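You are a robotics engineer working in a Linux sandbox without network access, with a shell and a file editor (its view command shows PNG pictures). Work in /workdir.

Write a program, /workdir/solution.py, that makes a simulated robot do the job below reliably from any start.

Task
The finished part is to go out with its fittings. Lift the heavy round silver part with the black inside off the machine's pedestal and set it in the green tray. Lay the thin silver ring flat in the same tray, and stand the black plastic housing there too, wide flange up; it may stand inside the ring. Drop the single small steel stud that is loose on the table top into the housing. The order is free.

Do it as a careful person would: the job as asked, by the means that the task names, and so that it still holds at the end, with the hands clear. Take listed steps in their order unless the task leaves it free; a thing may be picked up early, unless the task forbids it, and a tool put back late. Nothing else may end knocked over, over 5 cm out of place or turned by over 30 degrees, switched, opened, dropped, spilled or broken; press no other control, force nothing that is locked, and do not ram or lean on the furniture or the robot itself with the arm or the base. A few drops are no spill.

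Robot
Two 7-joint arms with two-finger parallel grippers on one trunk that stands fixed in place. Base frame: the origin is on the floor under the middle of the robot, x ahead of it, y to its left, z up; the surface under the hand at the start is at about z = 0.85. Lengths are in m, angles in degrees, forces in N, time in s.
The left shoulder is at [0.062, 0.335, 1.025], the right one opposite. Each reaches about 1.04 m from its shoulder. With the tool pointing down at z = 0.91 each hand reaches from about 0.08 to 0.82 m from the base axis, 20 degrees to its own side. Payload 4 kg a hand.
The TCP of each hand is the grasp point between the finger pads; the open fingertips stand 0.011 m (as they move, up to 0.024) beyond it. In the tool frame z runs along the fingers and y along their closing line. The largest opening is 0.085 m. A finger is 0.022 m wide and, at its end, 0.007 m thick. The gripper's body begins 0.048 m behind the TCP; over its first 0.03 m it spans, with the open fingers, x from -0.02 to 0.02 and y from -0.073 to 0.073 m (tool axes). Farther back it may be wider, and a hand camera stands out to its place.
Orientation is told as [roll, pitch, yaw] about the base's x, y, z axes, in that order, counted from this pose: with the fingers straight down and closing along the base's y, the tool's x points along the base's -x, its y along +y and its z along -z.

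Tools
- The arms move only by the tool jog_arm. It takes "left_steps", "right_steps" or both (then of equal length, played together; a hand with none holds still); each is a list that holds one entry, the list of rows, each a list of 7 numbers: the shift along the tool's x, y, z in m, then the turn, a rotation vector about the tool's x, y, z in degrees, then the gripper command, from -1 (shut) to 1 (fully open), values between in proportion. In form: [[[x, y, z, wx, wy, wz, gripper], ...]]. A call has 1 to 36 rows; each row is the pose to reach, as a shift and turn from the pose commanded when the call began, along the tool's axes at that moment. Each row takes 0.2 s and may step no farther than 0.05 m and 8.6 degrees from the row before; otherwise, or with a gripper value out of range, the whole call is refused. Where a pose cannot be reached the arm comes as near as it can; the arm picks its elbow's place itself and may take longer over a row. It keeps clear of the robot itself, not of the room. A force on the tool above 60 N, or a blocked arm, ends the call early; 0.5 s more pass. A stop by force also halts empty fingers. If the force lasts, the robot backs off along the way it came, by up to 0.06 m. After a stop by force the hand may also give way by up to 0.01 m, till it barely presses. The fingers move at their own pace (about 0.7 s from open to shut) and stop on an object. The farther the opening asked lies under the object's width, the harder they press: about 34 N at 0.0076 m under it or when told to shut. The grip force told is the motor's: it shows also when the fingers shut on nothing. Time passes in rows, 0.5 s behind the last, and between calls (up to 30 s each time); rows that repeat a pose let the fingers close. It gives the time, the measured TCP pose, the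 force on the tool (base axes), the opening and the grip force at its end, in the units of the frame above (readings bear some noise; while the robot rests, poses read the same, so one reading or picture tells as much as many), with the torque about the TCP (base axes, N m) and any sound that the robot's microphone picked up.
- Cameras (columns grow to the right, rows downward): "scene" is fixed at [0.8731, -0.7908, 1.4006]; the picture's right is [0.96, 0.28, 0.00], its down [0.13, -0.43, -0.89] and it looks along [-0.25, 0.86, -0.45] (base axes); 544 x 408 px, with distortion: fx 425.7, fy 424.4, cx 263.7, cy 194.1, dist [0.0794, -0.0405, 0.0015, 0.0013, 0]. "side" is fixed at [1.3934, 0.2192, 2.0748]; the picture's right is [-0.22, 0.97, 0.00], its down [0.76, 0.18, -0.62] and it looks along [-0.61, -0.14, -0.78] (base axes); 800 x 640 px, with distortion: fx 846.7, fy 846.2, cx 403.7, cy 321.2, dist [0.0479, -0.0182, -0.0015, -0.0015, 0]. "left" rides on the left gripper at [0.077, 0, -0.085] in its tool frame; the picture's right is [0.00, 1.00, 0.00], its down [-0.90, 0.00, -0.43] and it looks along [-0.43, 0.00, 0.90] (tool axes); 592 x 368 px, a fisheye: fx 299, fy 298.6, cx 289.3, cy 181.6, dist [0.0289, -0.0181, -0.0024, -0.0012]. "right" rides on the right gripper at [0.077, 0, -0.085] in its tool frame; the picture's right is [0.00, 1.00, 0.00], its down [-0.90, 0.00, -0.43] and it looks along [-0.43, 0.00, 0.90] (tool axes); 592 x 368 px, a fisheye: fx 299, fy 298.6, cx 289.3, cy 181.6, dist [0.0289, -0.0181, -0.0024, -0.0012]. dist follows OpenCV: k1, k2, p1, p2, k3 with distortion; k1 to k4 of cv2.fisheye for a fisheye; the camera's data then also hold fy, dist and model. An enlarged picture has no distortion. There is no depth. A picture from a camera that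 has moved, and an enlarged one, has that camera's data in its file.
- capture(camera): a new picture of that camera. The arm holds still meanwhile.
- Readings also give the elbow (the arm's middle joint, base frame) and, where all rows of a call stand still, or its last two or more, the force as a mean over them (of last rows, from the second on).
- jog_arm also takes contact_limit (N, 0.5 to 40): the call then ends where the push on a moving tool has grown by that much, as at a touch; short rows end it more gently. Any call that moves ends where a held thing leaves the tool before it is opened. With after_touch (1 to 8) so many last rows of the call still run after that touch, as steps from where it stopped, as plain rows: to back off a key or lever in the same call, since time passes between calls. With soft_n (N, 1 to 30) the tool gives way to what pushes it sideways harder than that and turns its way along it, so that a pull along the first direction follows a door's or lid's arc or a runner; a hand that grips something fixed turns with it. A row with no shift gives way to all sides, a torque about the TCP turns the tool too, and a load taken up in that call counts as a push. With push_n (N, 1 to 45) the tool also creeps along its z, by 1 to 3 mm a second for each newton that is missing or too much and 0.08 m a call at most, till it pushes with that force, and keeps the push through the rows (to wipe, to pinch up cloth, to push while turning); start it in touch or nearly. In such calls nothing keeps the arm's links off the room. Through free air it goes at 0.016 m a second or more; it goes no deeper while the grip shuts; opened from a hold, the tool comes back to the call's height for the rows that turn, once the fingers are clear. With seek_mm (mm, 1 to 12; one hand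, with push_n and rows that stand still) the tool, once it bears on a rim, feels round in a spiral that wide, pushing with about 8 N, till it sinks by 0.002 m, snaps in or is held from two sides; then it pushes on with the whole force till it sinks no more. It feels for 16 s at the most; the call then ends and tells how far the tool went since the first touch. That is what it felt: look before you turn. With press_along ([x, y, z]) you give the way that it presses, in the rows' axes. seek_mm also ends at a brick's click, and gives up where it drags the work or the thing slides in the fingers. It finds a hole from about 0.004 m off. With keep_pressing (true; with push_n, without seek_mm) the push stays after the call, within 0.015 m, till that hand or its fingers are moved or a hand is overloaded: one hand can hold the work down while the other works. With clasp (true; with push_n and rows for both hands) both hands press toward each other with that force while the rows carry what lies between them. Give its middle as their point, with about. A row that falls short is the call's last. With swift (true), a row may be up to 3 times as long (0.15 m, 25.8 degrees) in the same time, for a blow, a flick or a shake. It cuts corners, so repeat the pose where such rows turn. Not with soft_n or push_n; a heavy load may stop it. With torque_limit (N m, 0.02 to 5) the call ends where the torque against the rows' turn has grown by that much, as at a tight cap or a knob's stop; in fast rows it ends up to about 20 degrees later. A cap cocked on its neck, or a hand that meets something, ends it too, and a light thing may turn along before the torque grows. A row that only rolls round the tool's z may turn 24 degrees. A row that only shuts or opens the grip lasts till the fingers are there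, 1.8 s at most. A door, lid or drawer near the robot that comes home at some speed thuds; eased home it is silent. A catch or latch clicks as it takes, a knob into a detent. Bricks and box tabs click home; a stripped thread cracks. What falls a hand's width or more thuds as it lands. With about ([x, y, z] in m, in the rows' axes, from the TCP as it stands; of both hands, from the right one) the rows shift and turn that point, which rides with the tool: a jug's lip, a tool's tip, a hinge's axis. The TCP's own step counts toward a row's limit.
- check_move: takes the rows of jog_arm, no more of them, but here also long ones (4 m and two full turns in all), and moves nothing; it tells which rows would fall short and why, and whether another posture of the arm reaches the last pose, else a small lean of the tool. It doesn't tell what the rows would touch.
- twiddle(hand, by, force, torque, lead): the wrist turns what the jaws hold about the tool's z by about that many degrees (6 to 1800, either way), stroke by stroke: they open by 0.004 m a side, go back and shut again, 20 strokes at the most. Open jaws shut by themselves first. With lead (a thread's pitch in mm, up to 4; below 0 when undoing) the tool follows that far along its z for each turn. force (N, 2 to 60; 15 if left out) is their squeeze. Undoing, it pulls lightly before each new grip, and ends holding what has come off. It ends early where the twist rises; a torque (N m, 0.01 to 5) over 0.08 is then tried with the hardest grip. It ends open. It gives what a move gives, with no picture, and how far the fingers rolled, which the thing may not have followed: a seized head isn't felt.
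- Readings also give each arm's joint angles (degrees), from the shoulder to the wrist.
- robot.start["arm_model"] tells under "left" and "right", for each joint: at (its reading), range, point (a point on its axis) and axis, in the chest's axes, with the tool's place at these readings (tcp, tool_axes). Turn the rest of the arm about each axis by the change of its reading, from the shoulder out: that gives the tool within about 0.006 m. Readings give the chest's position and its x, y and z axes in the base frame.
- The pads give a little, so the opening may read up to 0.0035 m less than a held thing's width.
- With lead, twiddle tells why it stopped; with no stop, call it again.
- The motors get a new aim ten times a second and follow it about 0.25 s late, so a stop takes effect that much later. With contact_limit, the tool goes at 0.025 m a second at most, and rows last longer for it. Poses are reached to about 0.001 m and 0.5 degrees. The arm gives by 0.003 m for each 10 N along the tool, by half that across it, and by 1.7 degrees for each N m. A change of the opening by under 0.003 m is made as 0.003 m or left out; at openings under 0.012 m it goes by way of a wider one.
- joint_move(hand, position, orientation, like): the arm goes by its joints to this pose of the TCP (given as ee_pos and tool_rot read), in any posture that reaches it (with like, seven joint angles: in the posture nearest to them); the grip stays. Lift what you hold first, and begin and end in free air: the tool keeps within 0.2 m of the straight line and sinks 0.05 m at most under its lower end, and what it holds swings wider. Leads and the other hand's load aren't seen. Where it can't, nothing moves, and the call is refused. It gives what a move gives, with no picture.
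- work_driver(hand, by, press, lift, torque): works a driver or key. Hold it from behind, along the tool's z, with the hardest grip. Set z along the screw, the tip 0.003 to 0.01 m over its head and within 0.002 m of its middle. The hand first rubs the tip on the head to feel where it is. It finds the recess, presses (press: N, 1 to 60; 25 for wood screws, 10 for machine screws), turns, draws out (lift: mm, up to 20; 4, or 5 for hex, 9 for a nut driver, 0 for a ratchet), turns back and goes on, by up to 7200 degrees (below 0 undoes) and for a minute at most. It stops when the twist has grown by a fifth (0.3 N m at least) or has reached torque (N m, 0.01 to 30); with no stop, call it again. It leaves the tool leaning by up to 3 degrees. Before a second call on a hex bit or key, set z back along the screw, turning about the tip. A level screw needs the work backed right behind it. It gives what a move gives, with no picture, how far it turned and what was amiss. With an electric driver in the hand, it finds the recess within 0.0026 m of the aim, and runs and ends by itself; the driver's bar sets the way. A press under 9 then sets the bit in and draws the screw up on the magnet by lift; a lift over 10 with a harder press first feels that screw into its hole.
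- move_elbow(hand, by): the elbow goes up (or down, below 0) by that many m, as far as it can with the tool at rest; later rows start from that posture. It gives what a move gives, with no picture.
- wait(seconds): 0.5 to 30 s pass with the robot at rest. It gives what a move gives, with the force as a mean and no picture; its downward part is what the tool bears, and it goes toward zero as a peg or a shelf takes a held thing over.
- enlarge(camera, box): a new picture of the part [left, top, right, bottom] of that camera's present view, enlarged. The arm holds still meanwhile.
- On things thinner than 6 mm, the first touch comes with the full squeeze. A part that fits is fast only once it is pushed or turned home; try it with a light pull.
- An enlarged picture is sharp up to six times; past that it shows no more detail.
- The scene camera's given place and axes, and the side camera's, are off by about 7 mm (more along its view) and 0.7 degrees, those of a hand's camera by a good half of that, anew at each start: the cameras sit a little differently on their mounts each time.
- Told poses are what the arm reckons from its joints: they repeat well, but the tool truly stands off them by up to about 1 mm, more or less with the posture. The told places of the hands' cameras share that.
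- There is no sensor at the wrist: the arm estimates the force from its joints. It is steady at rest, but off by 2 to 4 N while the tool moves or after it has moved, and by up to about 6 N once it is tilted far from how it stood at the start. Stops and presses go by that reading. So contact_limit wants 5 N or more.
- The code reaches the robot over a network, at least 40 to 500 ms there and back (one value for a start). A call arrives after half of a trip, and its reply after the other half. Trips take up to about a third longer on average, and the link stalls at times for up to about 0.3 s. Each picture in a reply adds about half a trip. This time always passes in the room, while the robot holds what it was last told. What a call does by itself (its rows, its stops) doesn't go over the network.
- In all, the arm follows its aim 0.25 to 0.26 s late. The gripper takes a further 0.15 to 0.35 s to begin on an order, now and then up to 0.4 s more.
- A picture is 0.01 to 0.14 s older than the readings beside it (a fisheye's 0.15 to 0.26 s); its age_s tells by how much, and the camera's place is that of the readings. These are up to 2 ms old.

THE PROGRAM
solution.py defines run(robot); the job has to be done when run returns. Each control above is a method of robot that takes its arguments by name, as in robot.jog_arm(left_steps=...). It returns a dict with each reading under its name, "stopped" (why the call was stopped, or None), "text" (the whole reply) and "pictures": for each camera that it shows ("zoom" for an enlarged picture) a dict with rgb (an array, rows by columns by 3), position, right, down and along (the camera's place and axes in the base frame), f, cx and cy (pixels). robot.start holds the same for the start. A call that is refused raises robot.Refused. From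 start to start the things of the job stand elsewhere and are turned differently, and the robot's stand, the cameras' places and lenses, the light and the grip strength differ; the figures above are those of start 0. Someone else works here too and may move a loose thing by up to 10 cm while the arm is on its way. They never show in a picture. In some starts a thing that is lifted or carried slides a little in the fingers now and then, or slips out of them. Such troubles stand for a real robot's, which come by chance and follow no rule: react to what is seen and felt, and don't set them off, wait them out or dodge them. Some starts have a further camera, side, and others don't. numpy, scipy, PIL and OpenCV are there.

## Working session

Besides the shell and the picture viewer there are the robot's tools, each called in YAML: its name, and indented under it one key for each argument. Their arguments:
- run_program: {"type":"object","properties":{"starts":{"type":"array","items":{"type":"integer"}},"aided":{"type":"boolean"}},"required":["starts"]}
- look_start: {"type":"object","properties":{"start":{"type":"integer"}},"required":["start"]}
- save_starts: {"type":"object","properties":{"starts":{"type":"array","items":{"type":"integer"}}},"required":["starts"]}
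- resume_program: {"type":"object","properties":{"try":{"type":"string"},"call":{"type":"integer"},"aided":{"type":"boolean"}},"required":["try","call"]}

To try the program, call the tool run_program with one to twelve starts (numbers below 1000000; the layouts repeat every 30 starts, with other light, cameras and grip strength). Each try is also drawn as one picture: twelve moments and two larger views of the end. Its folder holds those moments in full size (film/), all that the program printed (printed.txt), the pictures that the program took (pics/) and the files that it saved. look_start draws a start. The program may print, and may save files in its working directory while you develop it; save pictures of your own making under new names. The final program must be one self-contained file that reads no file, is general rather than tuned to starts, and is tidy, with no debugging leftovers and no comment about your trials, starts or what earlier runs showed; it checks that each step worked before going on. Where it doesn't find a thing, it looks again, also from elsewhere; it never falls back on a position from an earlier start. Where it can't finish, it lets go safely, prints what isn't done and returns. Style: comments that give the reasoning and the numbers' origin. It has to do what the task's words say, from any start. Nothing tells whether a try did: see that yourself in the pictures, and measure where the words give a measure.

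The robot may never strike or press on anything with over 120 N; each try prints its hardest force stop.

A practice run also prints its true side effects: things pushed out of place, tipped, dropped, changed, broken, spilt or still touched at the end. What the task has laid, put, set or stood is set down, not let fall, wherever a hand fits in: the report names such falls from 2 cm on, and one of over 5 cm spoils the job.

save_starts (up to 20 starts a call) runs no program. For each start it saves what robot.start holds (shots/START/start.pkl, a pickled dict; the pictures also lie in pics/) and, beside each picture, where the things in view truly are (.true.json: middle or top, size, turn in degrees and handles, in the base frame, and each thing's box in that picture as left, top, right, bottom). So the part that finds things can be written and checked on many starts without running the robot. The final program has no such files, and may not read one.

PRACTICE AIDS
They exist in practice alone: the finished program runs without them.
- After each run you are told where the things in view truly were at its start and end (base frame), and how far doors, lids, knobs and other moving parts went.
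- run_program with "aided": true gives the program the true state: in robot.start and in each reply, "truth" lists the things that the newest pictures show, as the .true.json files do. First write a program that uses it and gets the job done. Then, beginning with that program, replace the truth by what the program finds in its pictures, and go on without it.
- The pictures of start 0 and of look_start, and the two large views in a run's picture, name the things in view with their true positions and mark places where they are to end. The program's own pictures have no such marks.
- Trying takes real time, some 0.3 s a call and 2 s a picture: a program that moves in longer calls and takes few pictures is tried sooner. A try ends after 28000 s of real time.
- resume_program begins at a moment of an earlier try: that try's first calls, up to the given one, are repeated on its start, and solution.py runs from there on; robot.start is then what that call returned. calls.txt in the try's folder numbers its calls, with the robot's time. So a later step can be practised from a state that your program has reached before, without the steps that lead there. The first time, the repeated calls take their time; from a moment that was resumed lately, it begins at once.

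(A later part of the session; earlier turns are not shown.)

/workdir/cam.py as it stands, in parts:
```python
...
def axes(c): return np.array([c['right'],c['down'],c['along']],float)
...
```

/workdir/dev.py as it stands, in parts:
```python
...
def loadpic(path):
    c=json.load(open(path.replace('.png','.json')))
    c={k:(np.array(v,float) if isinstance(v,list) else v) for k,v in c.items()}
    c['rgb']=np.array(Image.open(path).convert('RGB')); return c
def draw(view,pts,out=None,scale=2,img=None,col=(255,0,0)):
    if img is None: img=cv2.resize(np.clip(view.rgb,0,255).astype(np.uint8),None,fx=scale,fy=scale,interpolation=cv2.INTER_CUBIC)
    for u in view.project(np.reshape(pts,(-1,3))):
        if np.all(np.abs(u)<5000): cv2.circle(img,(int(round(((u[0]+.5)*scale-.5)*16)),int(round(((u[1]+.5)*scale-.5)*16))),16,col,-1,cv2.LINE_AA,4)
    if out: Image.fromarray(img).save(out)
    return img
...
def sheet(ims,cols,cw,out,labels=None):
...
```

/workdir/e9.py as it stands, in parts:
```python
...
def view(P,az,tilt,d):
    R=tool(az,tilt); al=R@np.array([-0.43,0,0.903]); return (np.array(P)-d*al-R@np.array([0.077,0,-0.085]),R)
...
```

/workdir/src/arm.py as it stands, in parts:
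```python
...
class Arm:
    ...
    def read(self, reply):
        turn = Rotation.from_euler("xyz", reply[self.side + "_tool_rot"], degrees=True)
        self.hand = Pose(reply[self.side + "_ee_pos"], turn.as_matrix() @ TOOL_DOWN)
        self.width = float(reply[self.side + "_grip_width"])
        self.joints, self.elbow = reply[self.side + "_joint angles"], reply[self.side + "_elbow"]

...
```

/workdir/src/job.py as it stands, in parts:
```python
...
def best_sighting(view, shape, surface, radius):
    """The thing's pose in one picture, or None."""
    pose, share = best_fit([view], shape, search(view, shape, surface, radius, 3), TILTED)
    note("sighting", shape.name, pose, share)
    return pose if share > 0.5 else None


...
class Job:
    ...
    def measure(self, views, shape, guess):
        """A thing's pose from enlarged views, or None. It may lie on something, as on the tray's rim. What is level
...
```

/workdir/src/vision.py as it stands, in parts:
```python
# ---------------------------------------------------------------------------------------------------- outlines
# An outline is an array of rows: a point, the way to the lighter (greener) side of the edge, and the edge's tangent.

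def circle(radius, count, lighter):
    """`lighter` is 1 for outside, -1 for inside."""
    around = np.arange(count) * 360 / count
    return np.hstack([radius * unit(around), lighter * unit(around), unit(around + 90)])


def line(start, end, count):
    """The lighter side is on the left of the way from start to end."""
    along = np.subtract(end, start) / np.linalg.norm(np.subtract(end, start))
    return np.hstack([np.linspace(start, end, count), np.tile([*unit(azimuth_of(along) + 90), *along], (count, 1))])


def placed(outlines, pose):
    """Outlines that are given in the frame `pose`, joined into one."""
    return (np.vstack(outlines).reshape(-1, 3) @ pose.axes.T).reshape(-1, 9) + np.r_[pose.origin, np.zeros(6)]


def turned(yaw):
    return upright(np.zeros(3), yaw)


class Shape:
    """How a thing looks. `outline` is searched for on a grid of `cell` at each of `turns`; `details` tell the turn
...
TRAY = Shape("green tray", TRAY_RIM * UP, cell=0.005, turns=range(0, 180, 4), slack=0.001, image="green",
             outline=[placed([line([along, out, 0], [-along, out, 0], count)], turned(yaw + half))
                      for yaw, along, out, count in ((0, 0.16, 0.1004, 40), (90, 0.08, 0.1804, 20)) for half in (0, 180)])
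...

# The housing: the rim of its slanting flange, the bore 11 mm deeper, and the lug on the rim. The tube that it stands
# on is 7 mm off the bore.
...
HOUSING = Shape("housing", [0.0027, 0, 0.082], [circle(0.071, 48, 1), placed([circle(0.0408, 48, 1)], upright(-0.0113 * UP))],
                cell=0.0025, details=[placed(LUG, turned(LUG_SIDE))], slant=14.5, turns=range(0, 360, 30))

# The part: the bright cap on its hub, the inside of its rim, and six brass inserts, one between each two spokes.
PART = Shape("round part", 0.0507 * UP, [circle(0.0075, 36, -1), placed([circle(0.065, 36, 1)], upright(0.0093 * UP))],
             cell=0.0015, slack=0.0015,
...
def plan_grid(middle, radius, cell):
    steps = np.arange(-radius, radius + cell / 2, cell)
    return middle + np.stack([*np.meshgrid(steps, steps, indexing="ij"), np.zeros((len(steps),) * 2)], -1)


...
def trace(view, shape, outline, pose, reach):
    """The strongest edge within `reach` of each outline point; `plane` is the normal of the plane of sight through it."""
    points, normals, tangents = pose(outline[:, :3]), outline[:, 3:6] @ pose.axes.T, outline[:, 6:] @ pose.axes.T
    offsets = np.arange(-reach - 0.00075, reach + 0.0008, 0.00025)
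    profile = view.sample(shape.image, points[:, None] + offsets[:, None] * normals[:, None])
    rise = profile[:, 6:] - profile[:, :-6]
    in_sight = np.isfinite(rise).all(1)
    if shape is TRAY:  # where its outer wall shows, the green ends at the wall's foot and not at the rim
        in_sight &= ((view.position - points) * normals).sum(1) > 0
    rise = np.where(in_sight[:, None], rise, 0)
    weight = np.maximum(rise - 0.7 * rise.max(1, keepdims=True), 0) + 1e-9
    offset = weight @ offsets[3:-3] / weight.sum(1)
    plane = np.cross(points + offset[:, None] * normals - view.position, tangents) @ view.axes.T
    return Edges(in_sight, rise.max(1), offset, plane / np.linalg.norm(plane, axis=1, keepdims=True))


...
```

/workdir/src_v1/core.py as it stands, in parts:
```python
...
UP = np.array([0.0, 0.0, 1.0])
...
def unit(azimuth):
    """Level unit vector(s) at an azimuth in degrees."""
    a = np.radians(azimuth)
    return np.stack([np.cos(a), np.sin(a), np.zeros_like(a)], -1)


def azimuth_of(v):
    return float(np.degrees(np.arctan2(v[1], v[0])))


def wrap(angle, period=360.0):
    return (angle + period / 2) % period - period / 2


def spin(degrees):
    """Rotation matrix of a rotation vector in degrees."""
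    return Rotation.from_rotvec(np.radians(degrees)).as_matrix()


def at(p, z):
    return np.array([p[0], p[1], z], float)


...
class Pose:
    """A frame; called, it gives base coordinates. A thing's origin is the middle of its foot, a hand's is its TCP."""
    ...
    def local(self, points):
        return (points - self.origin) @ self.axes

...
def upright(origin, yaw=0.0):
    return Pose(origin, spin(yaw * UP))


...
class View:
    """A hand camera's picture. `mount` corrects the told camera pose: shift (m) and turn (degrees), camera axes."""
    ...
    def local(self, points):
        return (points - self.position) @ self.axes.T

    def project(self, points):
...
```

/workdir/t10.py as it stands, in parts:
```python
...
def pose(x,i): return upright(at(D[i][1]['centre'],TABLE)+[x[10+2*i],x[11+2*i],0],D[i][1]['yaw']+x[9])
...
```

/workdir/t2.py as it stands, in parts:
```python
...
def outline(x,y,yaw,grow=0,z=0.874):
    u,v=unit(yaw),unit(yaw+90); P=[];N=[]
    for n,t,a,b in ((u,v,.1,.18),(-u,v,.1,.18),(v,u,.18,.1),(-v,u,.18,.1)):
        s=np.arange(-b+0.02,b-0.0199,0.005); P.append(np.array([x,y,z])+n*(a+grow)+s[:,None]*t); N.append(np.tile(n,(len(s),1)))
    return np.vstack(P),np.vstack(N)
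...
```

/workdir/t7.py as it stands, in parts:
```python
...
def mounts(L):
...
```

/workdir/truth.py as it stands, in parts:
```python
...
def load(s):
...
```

```bash
cd /workdir && cat > h1.py <<'E'
exec(open('src/core.py').read()); exec(open('src/vision.py').read()); from dev import *
np.set_printoptions(suppress=True,linewidth=200,precision=4)
import sys
S={s:pickle.load(open(f'runs/034_start{s}/hs.pkl','rb')) for s in (63,67)}
if __name__=='__main__':
  print(S[63][0]['true'])
  ims=[255*(np.asarray(d['pic']['rgb'])/255)**0.55 for s in S for k,d in enumerate(S[s]) if k in (4,6,7,8,11,12)]
  sheet(ims,4,450,'m.png')
E
python3 h1.py
```

```text
{'name': 'plastic housing', 'centre': [0.374, 0.299, 0.9], 'size': [0.161, 0.144, 0.1], 'yaw': -13.0, 'tilt': 0, 'foot_top_z': [0.85, 0.95]}
```

View /workdir/m.png

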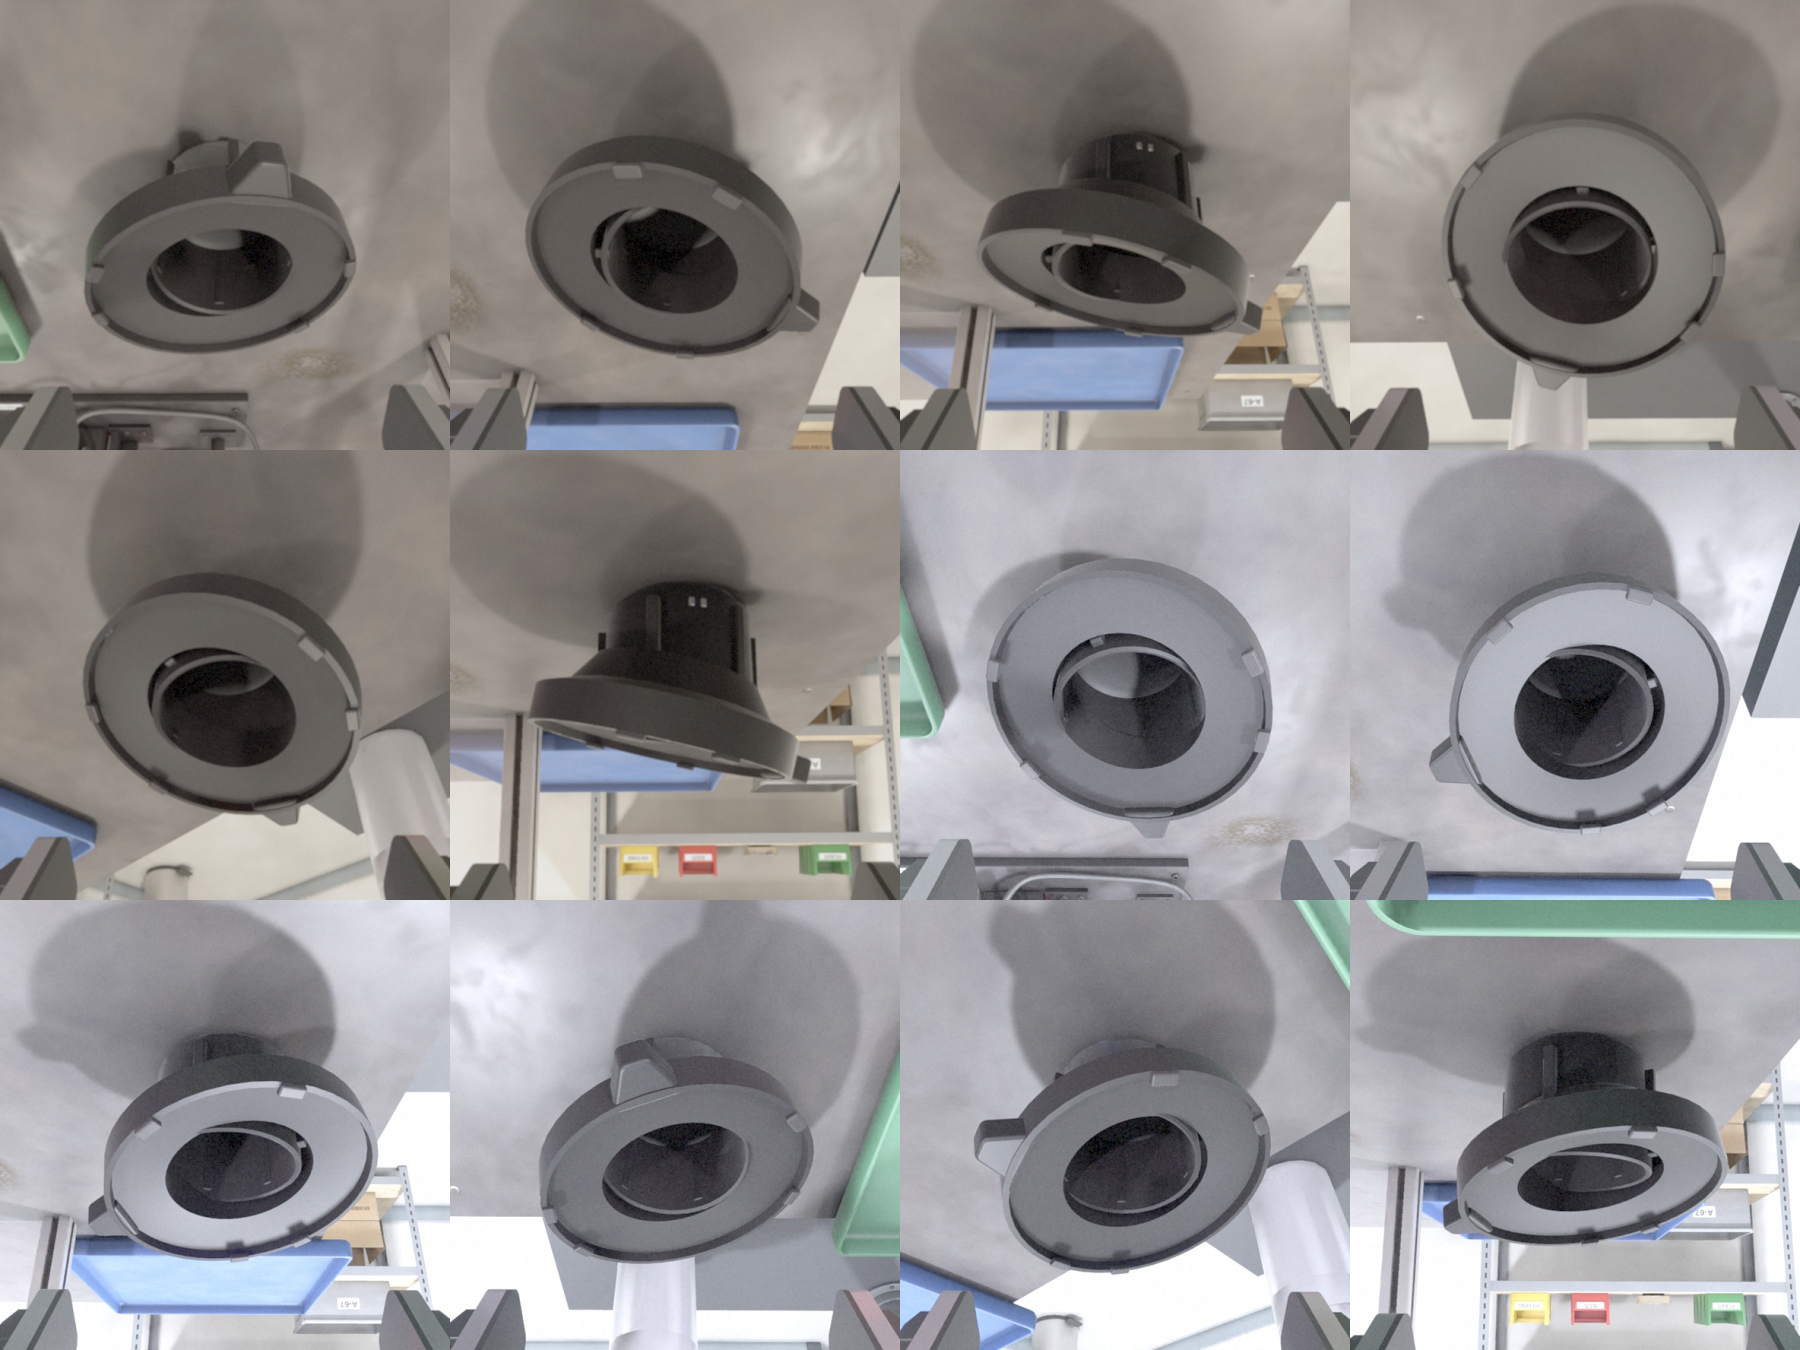

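```bash
cd /workdir && cp -r src src_v2 && python3 - <<'E'
s=open('src/vision.py').read()
s=s.replace('''# An outline is an array of rows: a point, the way to the lighter (greener) side of the edge, and the edge's tangent.

def circle(radius, count, lighter):
    """`lighter` is 1 for outside, -1 for inside."""
    around = np.arange(count) * 360 / count
    return np.hstack([radius * unit(around), lighter * unit(around), unit(around + 90)])


def line(start, end, count):
    """The lighter side is on the left of the way from start to end."""
    along = np.subtract(end, start) / np.linalg.norm(np.subtract(end, start))
    return np.hstack([np.linspace(start, end, count), np.tile([*unit(azimuth_of(along) + 90), *along], (count, 1))])


def placed(outlines, pose):
    """Outlines that are given in the frame `pose`, joined into one."""
    return (np.vstack(outlines).reshape(-1, 3) @ pose.axes.T).reshape(-1, 9) + np.r_[pose.origin, np.zeros(6)]
''','''# An outline is an array of rows: a point, the way to the lighter (greener) side of the edge, the edge's tangent, and
# the side from which it shows. That matters for a wall: seen from outside, its foot is the edge and not its top.

def circle(radius, count, lighter, seen_from=0, height=0.0):
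    """`lighter` and `seen_from` are 1 for outside, -1 for inside."""
    around = np.arange(count) * 360 / count
    return np.hstack([radius * unit(around) + height * UP, lighter * unit(around), unit(around + 90), seen_from * unit(around)])


def line(start, end, count, seen_from=0):
    """The lighter side is on the left of the way from start to end; `seen_from` is 1 for that side."""
    along = np.subtract(end, start) / np.linalg.norm(np.subtract(end, start))
    left = unit(azimuth_of(along) + 90)
    return np.hstack([np.linspace(start, end, count), np.tile([*left, *along, *seen_from * left], (count, 1))])


def placed(outlines, pose):
    """Outlines that are given in the frame `pose`, joined into one."""
    return (np.vstack(outlines).reshape(-1, 3) @ pose.axes.T).reshape(-1, 12) + np.r_[pose.origin, np.zeros(9)]


def facing(outline, pose, view):
    return ((pose.local(view.position) - outline[:, :3]) * outline[:, 9:]).sum(1) >= 0
''')
s=s.replace("outline[:, 6:] @ pose.axes.T","outline[:, 6:9] @ pose.axes.T")
s=s.replace('''    in_sight = np.isfinite(rise).all(1)
    if shape is TRAY:  # where its outer wall shows, the green ends at the wall's foot and not at the rim
        in_sight &= ((view.position - points) * normals).sum(1) > 0
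''','''    in_sight = np.isfinite(rise).all(1) & facing(outline, pose, view)
''')
s=s.replace("[-along, out, 0], count)]","[-along, out, 0], count, 1)]")
open('src/vision.py','w').write(s)
E
cat > h2.py <<'E'
from h1 import *
# params in the TRUE frame (origin bbox centre at table, yaw true)
names='cx cy cz slant dir R1 R2 d Rb db bx by Rt tx ty'.split()
x0=np.array([0.006,0,0.082,14.5,46,0.071,0.071,0.018,0.0408,0.004,0,0,0.037,0,0.0])
x0[0],x0[1]=0.008,0.0
def model(x):
    cx,cy,cz,sl,di,R1,R2,d,Rb,db,bx,by,Rt,tx,ty=x
    face=Pose([cx,cy,cz],spin(di*UP)@spin([0,sl,0]))
    a=placed([circle(R1,72,1,-1),circle(R2,72,1,1,-d),placed([circle(Rb,72,1,0,-db)],upright([bx,by,0]))],face)
    b=placed([circle(Rt,72,1,1)],upright([tx,ty,0]))
    return np.vstack([a,b])
VS=[(View(d['pic'],d['mount'],d['opening']),upright(at(d['true']['centre'],.85),d['true']['yaw']),s) for s in S for d in S[s]]
sc=np.array([.01,.01,.01,5,10]+[.01]*10)
def tubeok(v,p):
    q=p.local(v.position); return np.hypot(*q[:2])/q[2]>1.15
if __name__=='__main__':
  x=x0.copy(); extra=np.zeros((len(VS),2))
  for reach in (.006,.005,.004,.003,.002,.0015,.0015):
    E=[trace(v,HOUSING,model(x),p,reach) for v,p,s in VS]
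    M=[]
    for e,(v,p,s) in zip(E,VS):
        m=e.step>0.08
        m[216:]&=tubeok(v,p)&(((p.local(v.position)-model(x)[216:,:3])*model(x)[216:,9:]).sum(1)>0.6*np.hypot(*p.local(v.position)[:2]))
        M.append(m)
    def res(z):
        o=model(x0+z[:15]*sc); ex=z[15:].reshape(-1,3)
        return np.concatenate([(v.local(p(o[:,:3])+ex[k]*.0005)*e.plane).sum(1)[m]/(reach/5) for k,((v,p,s),e,m) in enumerate(zip(VS,E,M))]+[z[15:]*4,z[:15]*.3])
    z=least_squares(res,np.r_[(x-x0)/sc,np.zeros(3*len(VS))],loss='cauchy').x
    x=x0+z[:15]*sc
    print(reach,dict(zip(names,np.round(x,4).tolist())),np.median(np.abs(res(z)))*reach/5)
  np.save('v/hx.npy',x)
  ims=[]
  for k in (0,3,4,6,7,12,14,17,18,21,22,26):
    v,p,s=VS[k]; o=model(x); im=draw(v,p(o[facing(o,p,v),:3]),img=(255*(np.asarray(v.picture['rgb'])/255)**.55).astype(np.uint8),scale=1); ims.append(im)
  sheet(ims,4,450,'m.png')
E
python3 h2.py
```

```text
0.006 {'cx': 0.0093, 'cy': 0.0006, 'cz': 0.0822, 'slant': 14.7838, 'dir': 43.3078, 'R1': 0.0697, 'R2': 0.0719, 'd': 0.0193, 'Rb': 0.0402, 'db': 0.0096, 'bx': -0.0004, 'by': 0.0, 'Rt': 0.0356, 'tx': -0.0035, 'ty': -0.0024} 0.0003624816350472418
0.005 {'cx': 0.0091, 'cy': 0.0007, 'cz': 0.0823, 'slant': 14.9606, 'dir': 42.7569, 'R1': 0.0694, 'R2': 0.072, 'd': 0.0193, 'Rb': 0.0404, 'db': 0.0106, 'bx': -0.0003, 'by': 0.0, 'Rt': 0.0355, 'tx': -0.0036, 'ty': -0.0026} 0.00022293082668368297
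0.004 {'cx': 0.0093, 'cy': 0.0007, 'cz': 0.0825, 'slant': 14.9773, 'dir': 42.5474, 'R1': 0.0693, 'R2': 0.072, 'd': 0.0192, 'Rb': 0.0405, 'db': 0.0108, 'bx': -0.0003, 'by': 0.0, 'Rt': 0.0353, 'tx': -0.0035, 'ty': -0.0025} 0.0001802692125430841
0.003 {'cx': 0.0091, 'cy': 0.0007, 'cz': 0.0825, 'slant': 14.9392, 'dir': 42.4888, 'R1': 0.0692, 'R2': 0.072, 'd': 0.0192, 'Rb': 0.0405, 'db': 0.0108, 'bx': -0.0002, 'by': 0.0, 'Rt': 0.0355, 'tx': -0.0037, 'ty': -0.0026} 0.00012573892182021415
0.002 {'cx': 0.0091, 'cy': 0.0007, 'cz': 0.0826, 'slant': 14.8861, 'dir': 42.4205, 'R1': 0.0692, 'R2': 0.0721, 'd': 0.0192, 'Rb': 0.0405, 'db': 0.0109, 'bx': -0.0001, 'by': 0.0, 'Rt': 0.0356, 'tx': -0.0037, 'ty': -0.0026} 9.601399923154022e-05
0.0015 {'cx': 0.0091, 'cy': 0.0007, 'cz': 0.0826, 'slant': 14.8636, 'dir': 42.3268, 'R1': 0.0692, 'R2': 0.0721, 'd': 0.0191, 'Rb': 0.0405, 'db': 0.0109, 'bx': -0.0, 'by': 0.0, 'Rt': 0.0356, 'tx': -0.0036, 'ty': -0.0027} 8.762145960816703e-05
0.0015 {'cx': 0.0091, 'cy': 0.0007, 'cz': 0.0826, 'slant': 14.8516, 'dir': 42.2918, 'R1': 0.0692, 'R2': 0.0721, 'd': 0.0191, 'Rb': 0.0405, 'db': 0.0109, 'bx': -0.0, 'by': 0.0, 'Rt': 0.0356, 'tx': -0.0036, 'ty': -0.0027} 8.635059393873393e-05
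```

View /workdir/m.png

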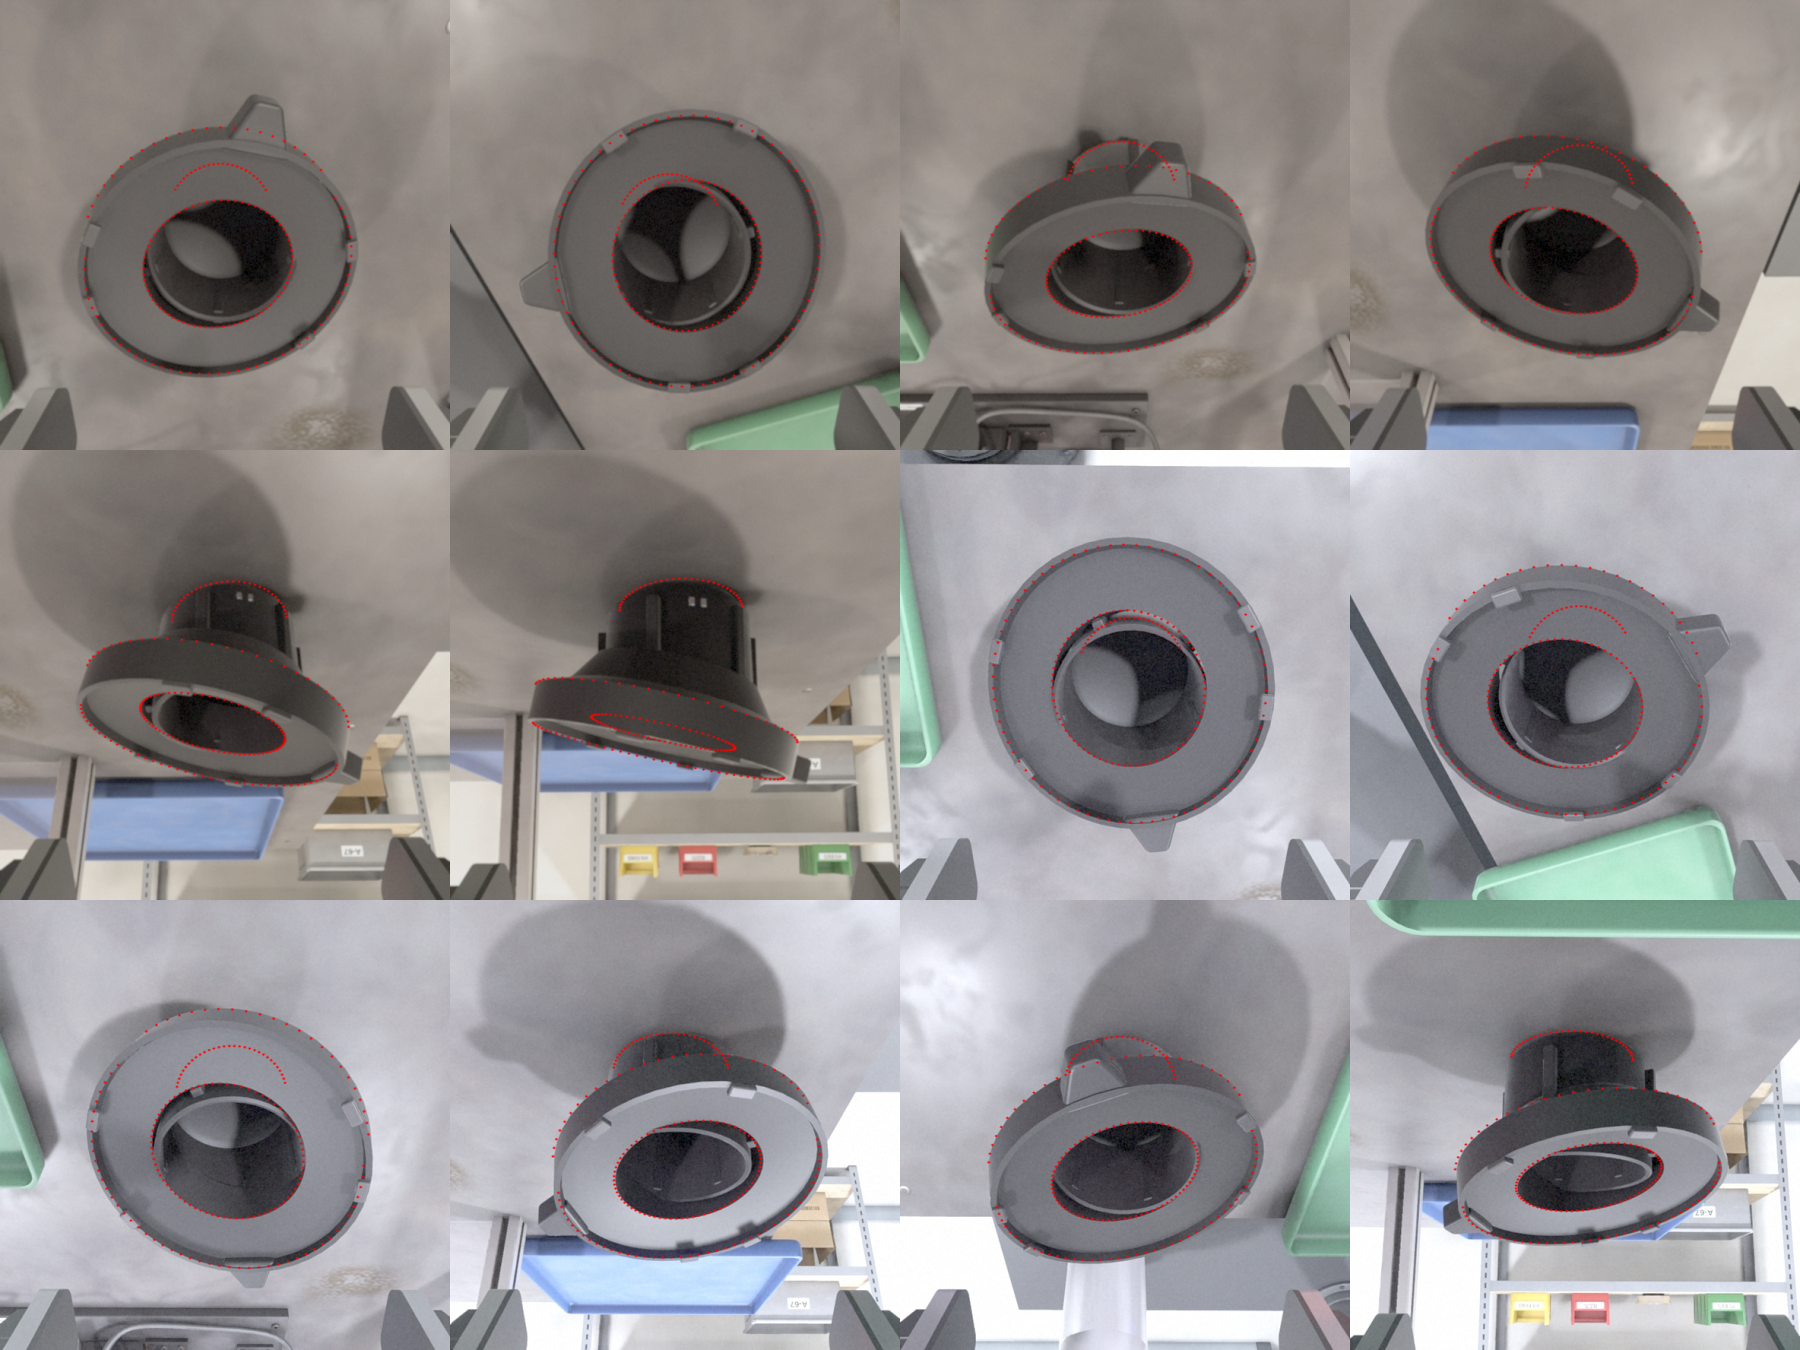

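```bash
cd /workdir && cat > ds.py <<'E'
import re,glob,os
from dev import *
def dataset(run):
    calls=[l.split() for l in open(f'runs/{run}/calls.txt')]
    pics=sorted([f for f in glob.glob(f'runs/{run}/pics/*.png') if not os.path.basename(f).startswith('000_')],key=lambda f:int(os.path.basename(f).split('_')[0]))
    pc=[(float(c[1]),c[3]) for c in calls if len(c)>3 and c[3] in('capture','enlarge')]
    assert len(pc)==len(pics),(len(pc),len(pics))
    out=[];mounts=[];width={'l':.085,'r':.085};hand={}
    for l in open(f'runs/{run}/log.txt'):
        m=re.match(r'\s*([\d.]+)\s+#\d+ ([lr]) \[([^\]]*)\] \[([^\]]*)\] w([\d.]+)',l)
        if m: width[m[2]]=float(m[5]); hand[m[2]]=(np.array(m[3].split(),float),np.array(m[4].split(','),float)); continue
        m=re.match(r'\s*([\d.]+) (calibrated|sighting|measured|unmoved|in hand|inside|spot|stud) ([a-z ]+): (.*)\| true \[([^\]]*)\] t(\S+) y(\S+)',l)
        if not m: continue
        t=float(m[1])
        if m[2]=='calibrated': mounts.append(np.array(re.findall(r'\[([^\]]*)\]',m[4])[1].split(),float)); continue
        side='left' if m[3]=='housing' else 'right'
        z=[f for (tt,k),f in zip(pc,pics) if tt<=t+0.45 and k=='enlarge']; c=[f for (tt,k),f in zip(pc,pics) if tt<=t+0.45 and k=='capture']
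        if m[2] in('sighting','unmoved','spot'): fs=c[-1:]; side='left' if 'left' in fs[0] else 'right'
        elif m[2] in('in hand','inside'): fs=z[-1:]
        else: fs=z[-2:]
        g=re.match(r'\[([^\]]*)\] t(\S+) y(\S+)',m[4])
        out.append(dict(run=run,t=t,kind=m[2],name=m[3],files=fs,mount=mounts[0 if side=='left' else -1],opening=width[side[0]] if m[2]=='in hand' else .085,hand=hand.get(side[0]),
            got=g and (np.array(g[1].split(),float),float(g[2]),float(g[3])),true=dict(centre=np.array(m[5].split(','),float),tilt=float(m[6]),yaw=float(m[7]))))
    return out
def views(d,View): return [View(loadpic(f),d['mount'],d['opening']) for f in d['files']]
RUNS33=[os.path.basename(r) for r in sorted(glob.glob('runs/033_*'))]
E
python3 - <<'E'
import sys; sys.path.insert(0,'/workdir')
from ds import *
D=[d for r in RUNS33 for d in dataset(r)]
print(len(D)); 
for d in D:
    if d['run']=='033_start65' and d['name']=='housing' and d['t']<260: print(d['t'],d['kind'],d['files'],d['opening'])
E
cat > h3.py <<'E'
from h2 import *
x=np.load('v/hx.npy')
cx,cy,cz,sl,di=x[:5]
face=Pose([cx,cy,cz],spin(di*UP)@spin([0,sl,0]))
ims=[]
for k in (2,3,14,15,16):
  v,p,s=VS[k]
  g=plan_grid(np.zeros(3),0.1,0.0004)
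  im=cv2.remap(np.asarray(v.picture['rgb']),v.project((p@face)(g)).astype(np.float32),None,cv2.INTER_LINEAR)
  im=(255*(im/255)**.55).astype(np.uint8).transpose(1,0,2)[::-1].copy()
  for r in range(-100,101,20):
    cv2.line(im,(int(250+r*2.5),0),(int(250+r*2.5),8),(255,255,0)); cv2.line(im,(0,int(250+r*2.5)),(8,int(250+r*2.5)),(255,255,0))
  for a in range(0,360,10): cv2.line(im,*[(int(250+r*np.cos(np.radians(a))),int(250-r*np.sin(np.radians(a)))) for r in (228,240 if a%30 else 250)],(255,0,0))
  ims.append(im)
g=plan_grid(np.zeros(3),0.1,0.0004)
v,p,s=VS[14]
sheet(ims,3,600,'m.png')
E
python3 h3.py
```

```text
409
164.4 sighting ['runs/033_start65/pics/129_left.png'] 0.085
173.9 measured ['runs/033_start65/pics/134_zoom.png', 'runs/033_start65/pics/138_zoom.png'] 0.085
181.2 unmoved ['runs/033_start65/pics/145_left.png'] 0.085
196.1 in hand ['runs/033_start65/pics/155_zoom.png'] 0.0276
206.1 sighting ['runs/033_start65/pics/163_left.png'] 0.085
215.4 measured ['runs/033_start65/pics/168_zoom.png', 'runs/033_start65/pics/172_zoom.png'] 0.085
221.0 unmoved ['runs/033_start65/pics/178_left.png'] 0.085
233.1 in hand ['runs/033_start65/pics/188_zoom.png'] 0.0336
244.7 sighting ['runs/033_start65/pics/195_left.png'] 0.085
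254.2 measured ['runs/033_start65/pics/200_zoom.png', 'runs/033_start65/pics/204_zoom.png'] 0.085
```

View /workdir/m.png

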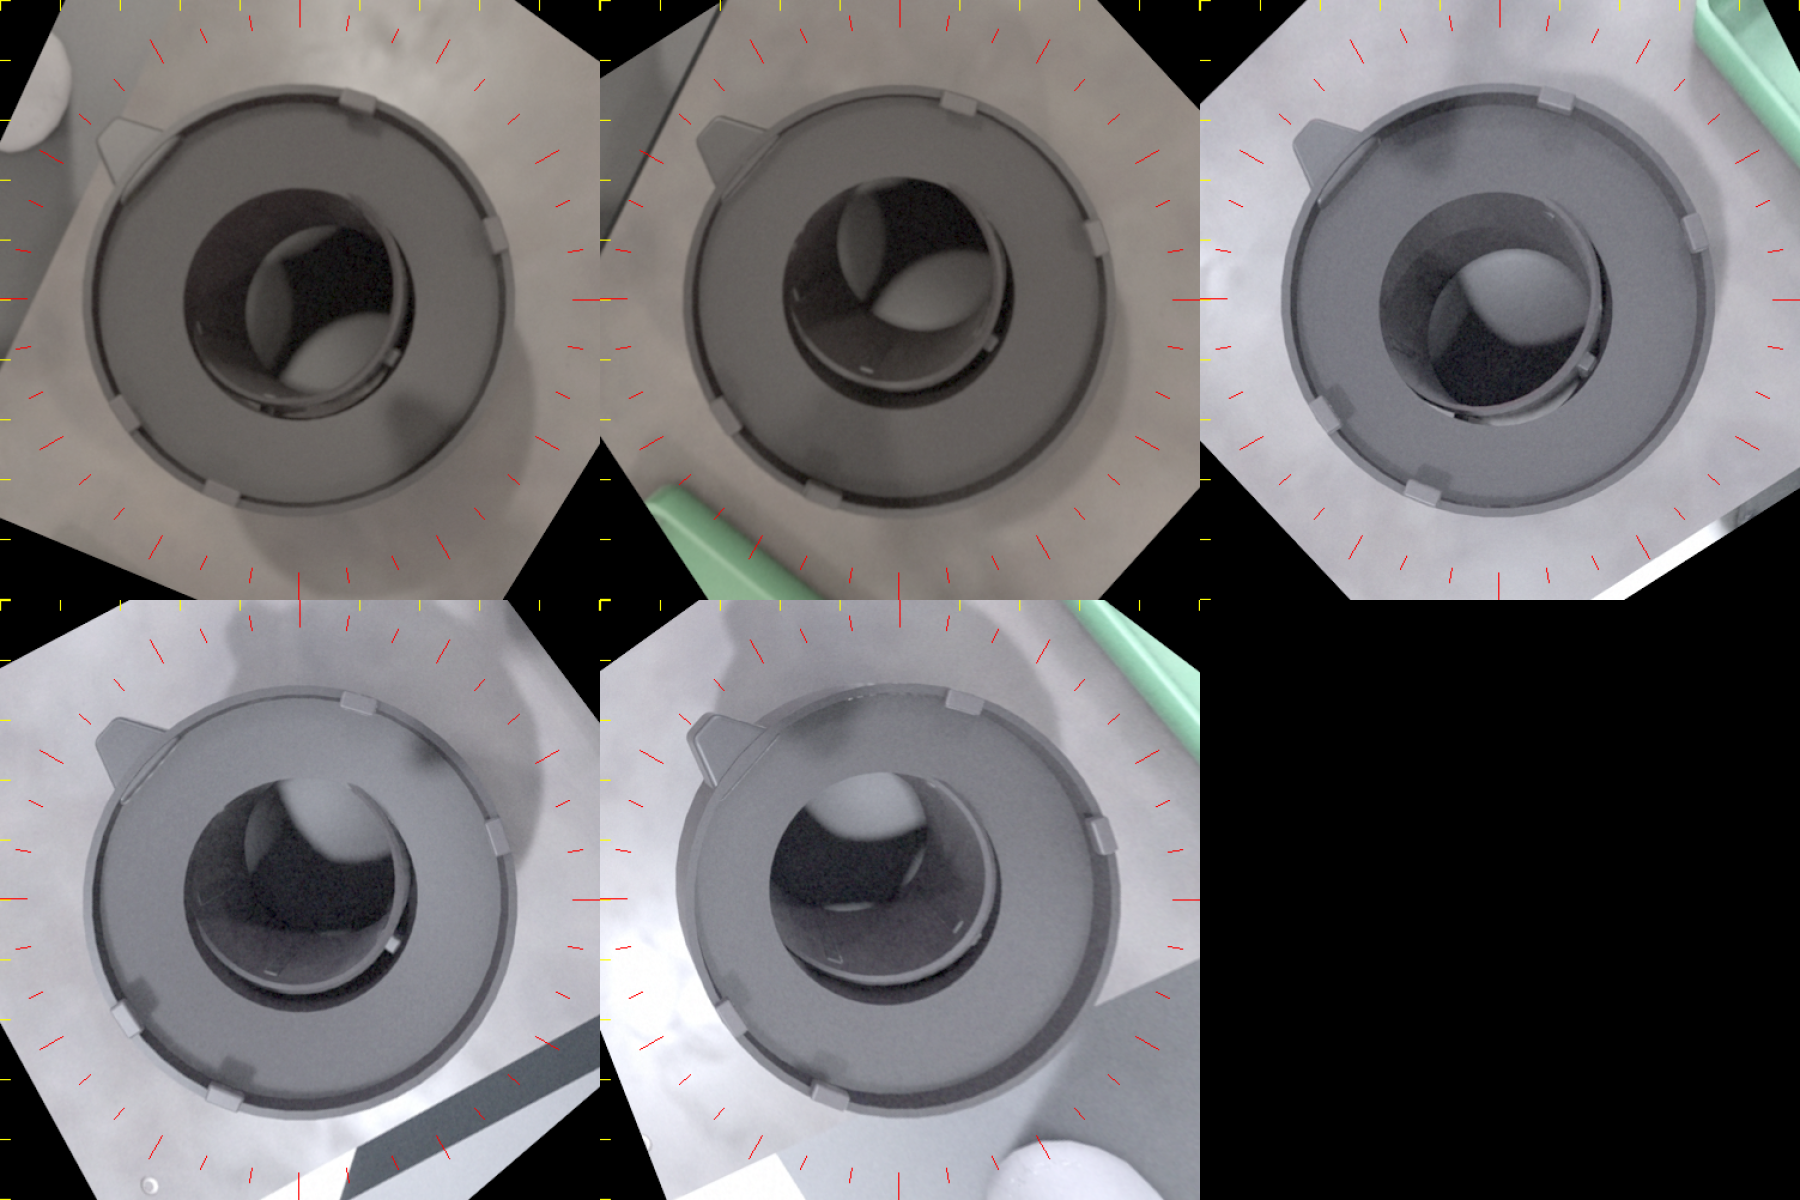

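```bash
cd /workdir && python3 - <<'E'
s=open('src/vision.py').read()
a=s.index("# The housing: the rim"); b=s.index("# The part: the bright cap")
s=s[:a]+'''# The housing: the rim of its slanting flange, 3 mm wide and 19 mm deep, the bore 11 mm under the rim, and the lug.
# The tube that it stands on is 11 mm off the bore.
LUG_SIDE, TUBE = 138, np.array([-0.009, 0.006, 0])
LUG = [line([0.074, 0.0118, 0], [0.085, 0.0067, 0], 6, 1), line([0.087, 0.004, 0], [0.087, -0.004, 0], 4, 1),
       line([0.085, -0.0067, 0], [0.074, -0.0118, 0], 6, 1)]
LUG = [line([0.074, 0.0118, 0], [0.085, 0.0067, 0], 6, -1), line([0.087, 0.004, 0], [0.087, -0.004, 0], 4, -1),
       line([0.085, -0.0067, 0], [0.074, -0.0118, 0], 6, -1)]
LUG = [line([0.074, 0.0118, 0], [0.085, 0.0067, 0], 6), line([0.087, 0.004, 0], [0.087, -0.004, 0], 4),
       line([0.085, -0.0067, 0], [0.074, -0.0118, 0], 6)]
HOUSING = Shape("housing", [0.0028, 0, 0.0826], cell=0.0025, slant=14.9, turns=range(0, 360, 30), slack=0.0012,
                outline=[circle(0.069, 48, 1, -1), circle(0.072, 48, 1, -1), circle(0.072, 48, 1, 1, -0.019),
                         circle(0.0405, 72, 1, 0, -0.011)],
                details=[placed(LUG, turned(LUG_SIDE))])

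'''+s[b:]
s=s.replace("placed([circle(0.065, 36, 1)], upright(0.0093 * UP))","circle(0.065, 36, 1, 0, 0.0093)")
open('src/vision.py','w').write(s)
E
cat > h4.py <<'E'
import sys
for f in ('core','vision','arm','job'): exec(open(f'src/{f}.py').read())
from ds import *
from multiprocessing import Pool
np.set_printoptions(suppress=True,linewidth=200,precision=4)
def note(*a): LAST[:]=a
LAST=[]
def tp(t):
    p=upright(at(t['centre'],t['centre'][2]-.05),t['yaw']); return p@upright([0.0091,0.0007,0],42.3)@upright([-0.0028,0,0])
class J(Job):
    def __init__(s,z): s.z=z; s.poses={}
    def floor_under(s,p): return s.z
def one(d):
    V=views(d,View); T=tp(d['true']); z=.85 if d['true']['centre'][1]>.21 else .854
    g=None
    if d['kind']=='sighting':
        p=best_sighting(V[0],HOUSING,upright(at(T.origin+[.05,-.04,0],.85)),0.22); raw,share=LAST[2:4]
    elif d['kind']=='measured':
        g=d['sight']; g=best_sighting(views(g,View)[0],HOUSING,upright(at(T.origin+[.05,-.04,0],.85)),0.22)
        if g is None: return f"{d['run']} {d['t']} no sighting"
        p=J(z).measure(V,HOUSING,g); raw,share=LAST[2:4]
    else: return None
    e=(raw(HOUSING.middle)-T(HOUSING.middle))*1000
    return f"{d['run'][-2:]} {d['t']:6.1f} {d['kind']:9} true t{d['true']['tilt']:4.0f} | t{raw.tilt:5.1f} dy{wrap(raw.yaw-T.yaw):7.1f} top {np.round(e,1)} foot z {1000*(raw.origin[2]-z):5.1f} share {share:.2f} | old t{d['got'][1]}"
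if __name__=='__main__':
    D=[d for r in RUNS33 for d in dataset(r) if d['name']=='housing']
    for a,b in zip(D,D[1:]):
        if b['kind']=='measured': b['sight']=a
    for l in Pool(8).map(one,[d for d in D if d['kind'] in sys.argv[1:]]):
        if l: print(l)
E
nproc; time OMP_NUM_THREADS=1 python3 h4.py measured
```

```text
2
60  168.4 measured  true t   0 | t  0.9 dy    5.0 top [-0.7  0.8  0.5] foot z   0.5 share 0.00 | old t3.5
60  222.2 measured  true t   0 | t 13.3 dy -114.9 top [-10.7 -15.5  -0.2] foot z   2.3 share 0.22 | old t4.9
033_start60 267.7 no sighting
60  321.8 measured  true t   0 | t 16.9 dy  170.6 top [-10.  -15.6   0.4] foot z   4.5 share 0.19 | old t1.8
61  155.5 measured  true t   0 | t  1.9 dy   -0.6 top [-1.6 -0.4  1.6] foot z   1.6 share 0.67 | old t5.4
61  194.1 measured  true t   0 | t  1.5 dy    0.1 top [-1.6 -0.9  1.6] foot z   1.6 share 0.68 | old t5.0
61  239.5 measured  true t  13 | t  3.8 dy   31.1 top [ 3.  -4.5  2. ] foot z   8.3 share 0.60 | old t4.5
61  281.0 measured  true t  13 | t  1.0 dy   39.1 top [ 4.2 -2.7  2.2] foot z   9.1 share 0.47 | old t2.5
61  325.4 measured  true t   0 | t  1.4 dy   -0.4 top [-2.5 -0.3  1.4] foot z   1.4 share 0.62 | old t2.3
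62  173.5 measured  true t   0 | t  0.3 dy    0.7 top [-1.4  1.1  1.2] foot z   1.2 share 0.00 | old t3.1
62  225.7 measured  true t   0 | t 30.1 dy   78.8 top [-3.3 -0.  29.6] foot z  40.4 share 0.29 | old t4.0
62  347.2 measured  true t   0 | t  0.3 dy    1.4 top [-1.5  1.2  1.1] foot z   1.1 share 0.00 | old t3.6
63  158.7 measured  true t   0 | t  0.3 dy    1.4 top [-0.2 -0.  -0.1] foot z  -0.1 share 0.00 | old t2.3
63  209.5 measured  true t   0 | t  4.8 dy  -58.3 top [-10.8 -12.7  -2.2] foot z  -1.8 share 0.20 | old t1.2
65  173.9 measured  true t   0 | t  0.4 dy    1.4 top [-1.5 -0.5  0.5] foot z   0.5 share 0.51 | old t12.0
65  215.4 measured  true t  16 | t 18.2 dy    0.7 top [5.2 7.3 1.1] foot z  13.4 share 0.58 | old t9.0
65  254.2 measured  true t   0 | t  2.7 dy    0.9 top [-1.1  0.9  1.5] foot z   1.5 share 0.66 | old t15.2
65  279.7 measured  true t   0 | t  2.6 dy    1.1 top [-1.   0.7  1.8] foot z   1.8 share 0.66 | old t15.8
65  324.8 measured  true t   2 | t  0.9 dy    1.0 top [-1.8 -0.7  1.1] foot z   2.1 share 0.69 | old t5.3
65  458.1 measured  true t   0 | t  1.1 dy    1.3 top [-1.4  1.3  0.5] foot z   0.5 share 0.00 | old t5.9
65  497.4 measured  true t   0 | t  0.8 dy    0.5 top [-1.  -0.   1.2] foot z   1.2 share 0.55 | old t6.9
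65  537.8 measured  true t   0 | t  0.9 dy    0.4 top [-0.8 -0.5  1.3] foot z   1.3 share 0.60 | old t7.5
65  576.9 measured  true t   0 | t  0.7 dy    0.2 top [-1.2 -0.6  1.1] foot z   1.1 share 0.53 | old t7.3
033_start65 616.4 no sighting
66  185.3 measured  true t   0 | t  0.2 dy    1.1 top [-0.4  0.1  1.4] foot z   1.4 share 0.00 | old t2.8
033_start66 242.1 no sighting
67  141.7 measured  true t   0 | t  0.3 dy    0.3 top [-0.5 -0.2  1.2] foot z   1.2 share 0.68 | old t3.7
67  186.2 measured  true t   0 | t  0.2 dy    0.7 top [-0.4 -0.6  1.4] foot z   1.4 share 0.61 | old t2.2
68  174.6 measured  true t   0 | t  0.3 dy    2.2 top [0.4 0.3 0.4] foot z   0.4 share 0.00 | old t2.7
033_start68 202.8 no sighting
68  257.9 measured  true t   0 | t  0.7 dy  -45.3 top [-15.5 -23.1  24.3] foot z  24.3 share 0.23 | old t2.8
69  177.2 measured  true t   0 | t  4.4 dy -166.0 top [ 29.3 -21.8   5.8] foot z   6.3 share 0.01 | old t3.5
69  205.8 measured  true t   0 | t  6.7 dy  -80.9 top [ 17.2 -19.1  12.3] foot z  13.1 share 0.20 | old t4.4
033_start69 261.9 no sighting
70  163.4 measured  true t   0 | t  1.2 dy   -0.3 top [-0.9  0.1  2.1] foot z   2.1 share 0.69 | old t2.0
70  212.4 measured  true t   0 | t  4.5 dy -141.1 top [ 7.2  2.7 21.1] foot z  21.2 share 0.33 | old t1.4
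71  174.7 measured  true t   0 | t  0.5 dy    0.5 top [-0.7  0.1  1.2] foot z   1.2 share 0.00 | old t2.2
71  230.5 measured  true t   0 | t 14.9 dy  162.2 top [ 8.6 -0.2 21.1] foot z  23.3 share 0.34 | old t1.6
033_start73 153.4 no sighting
033_start73 201.8 no sighting
real	0m39.765s
user	1m16.028s
sys	0m1.009s
```

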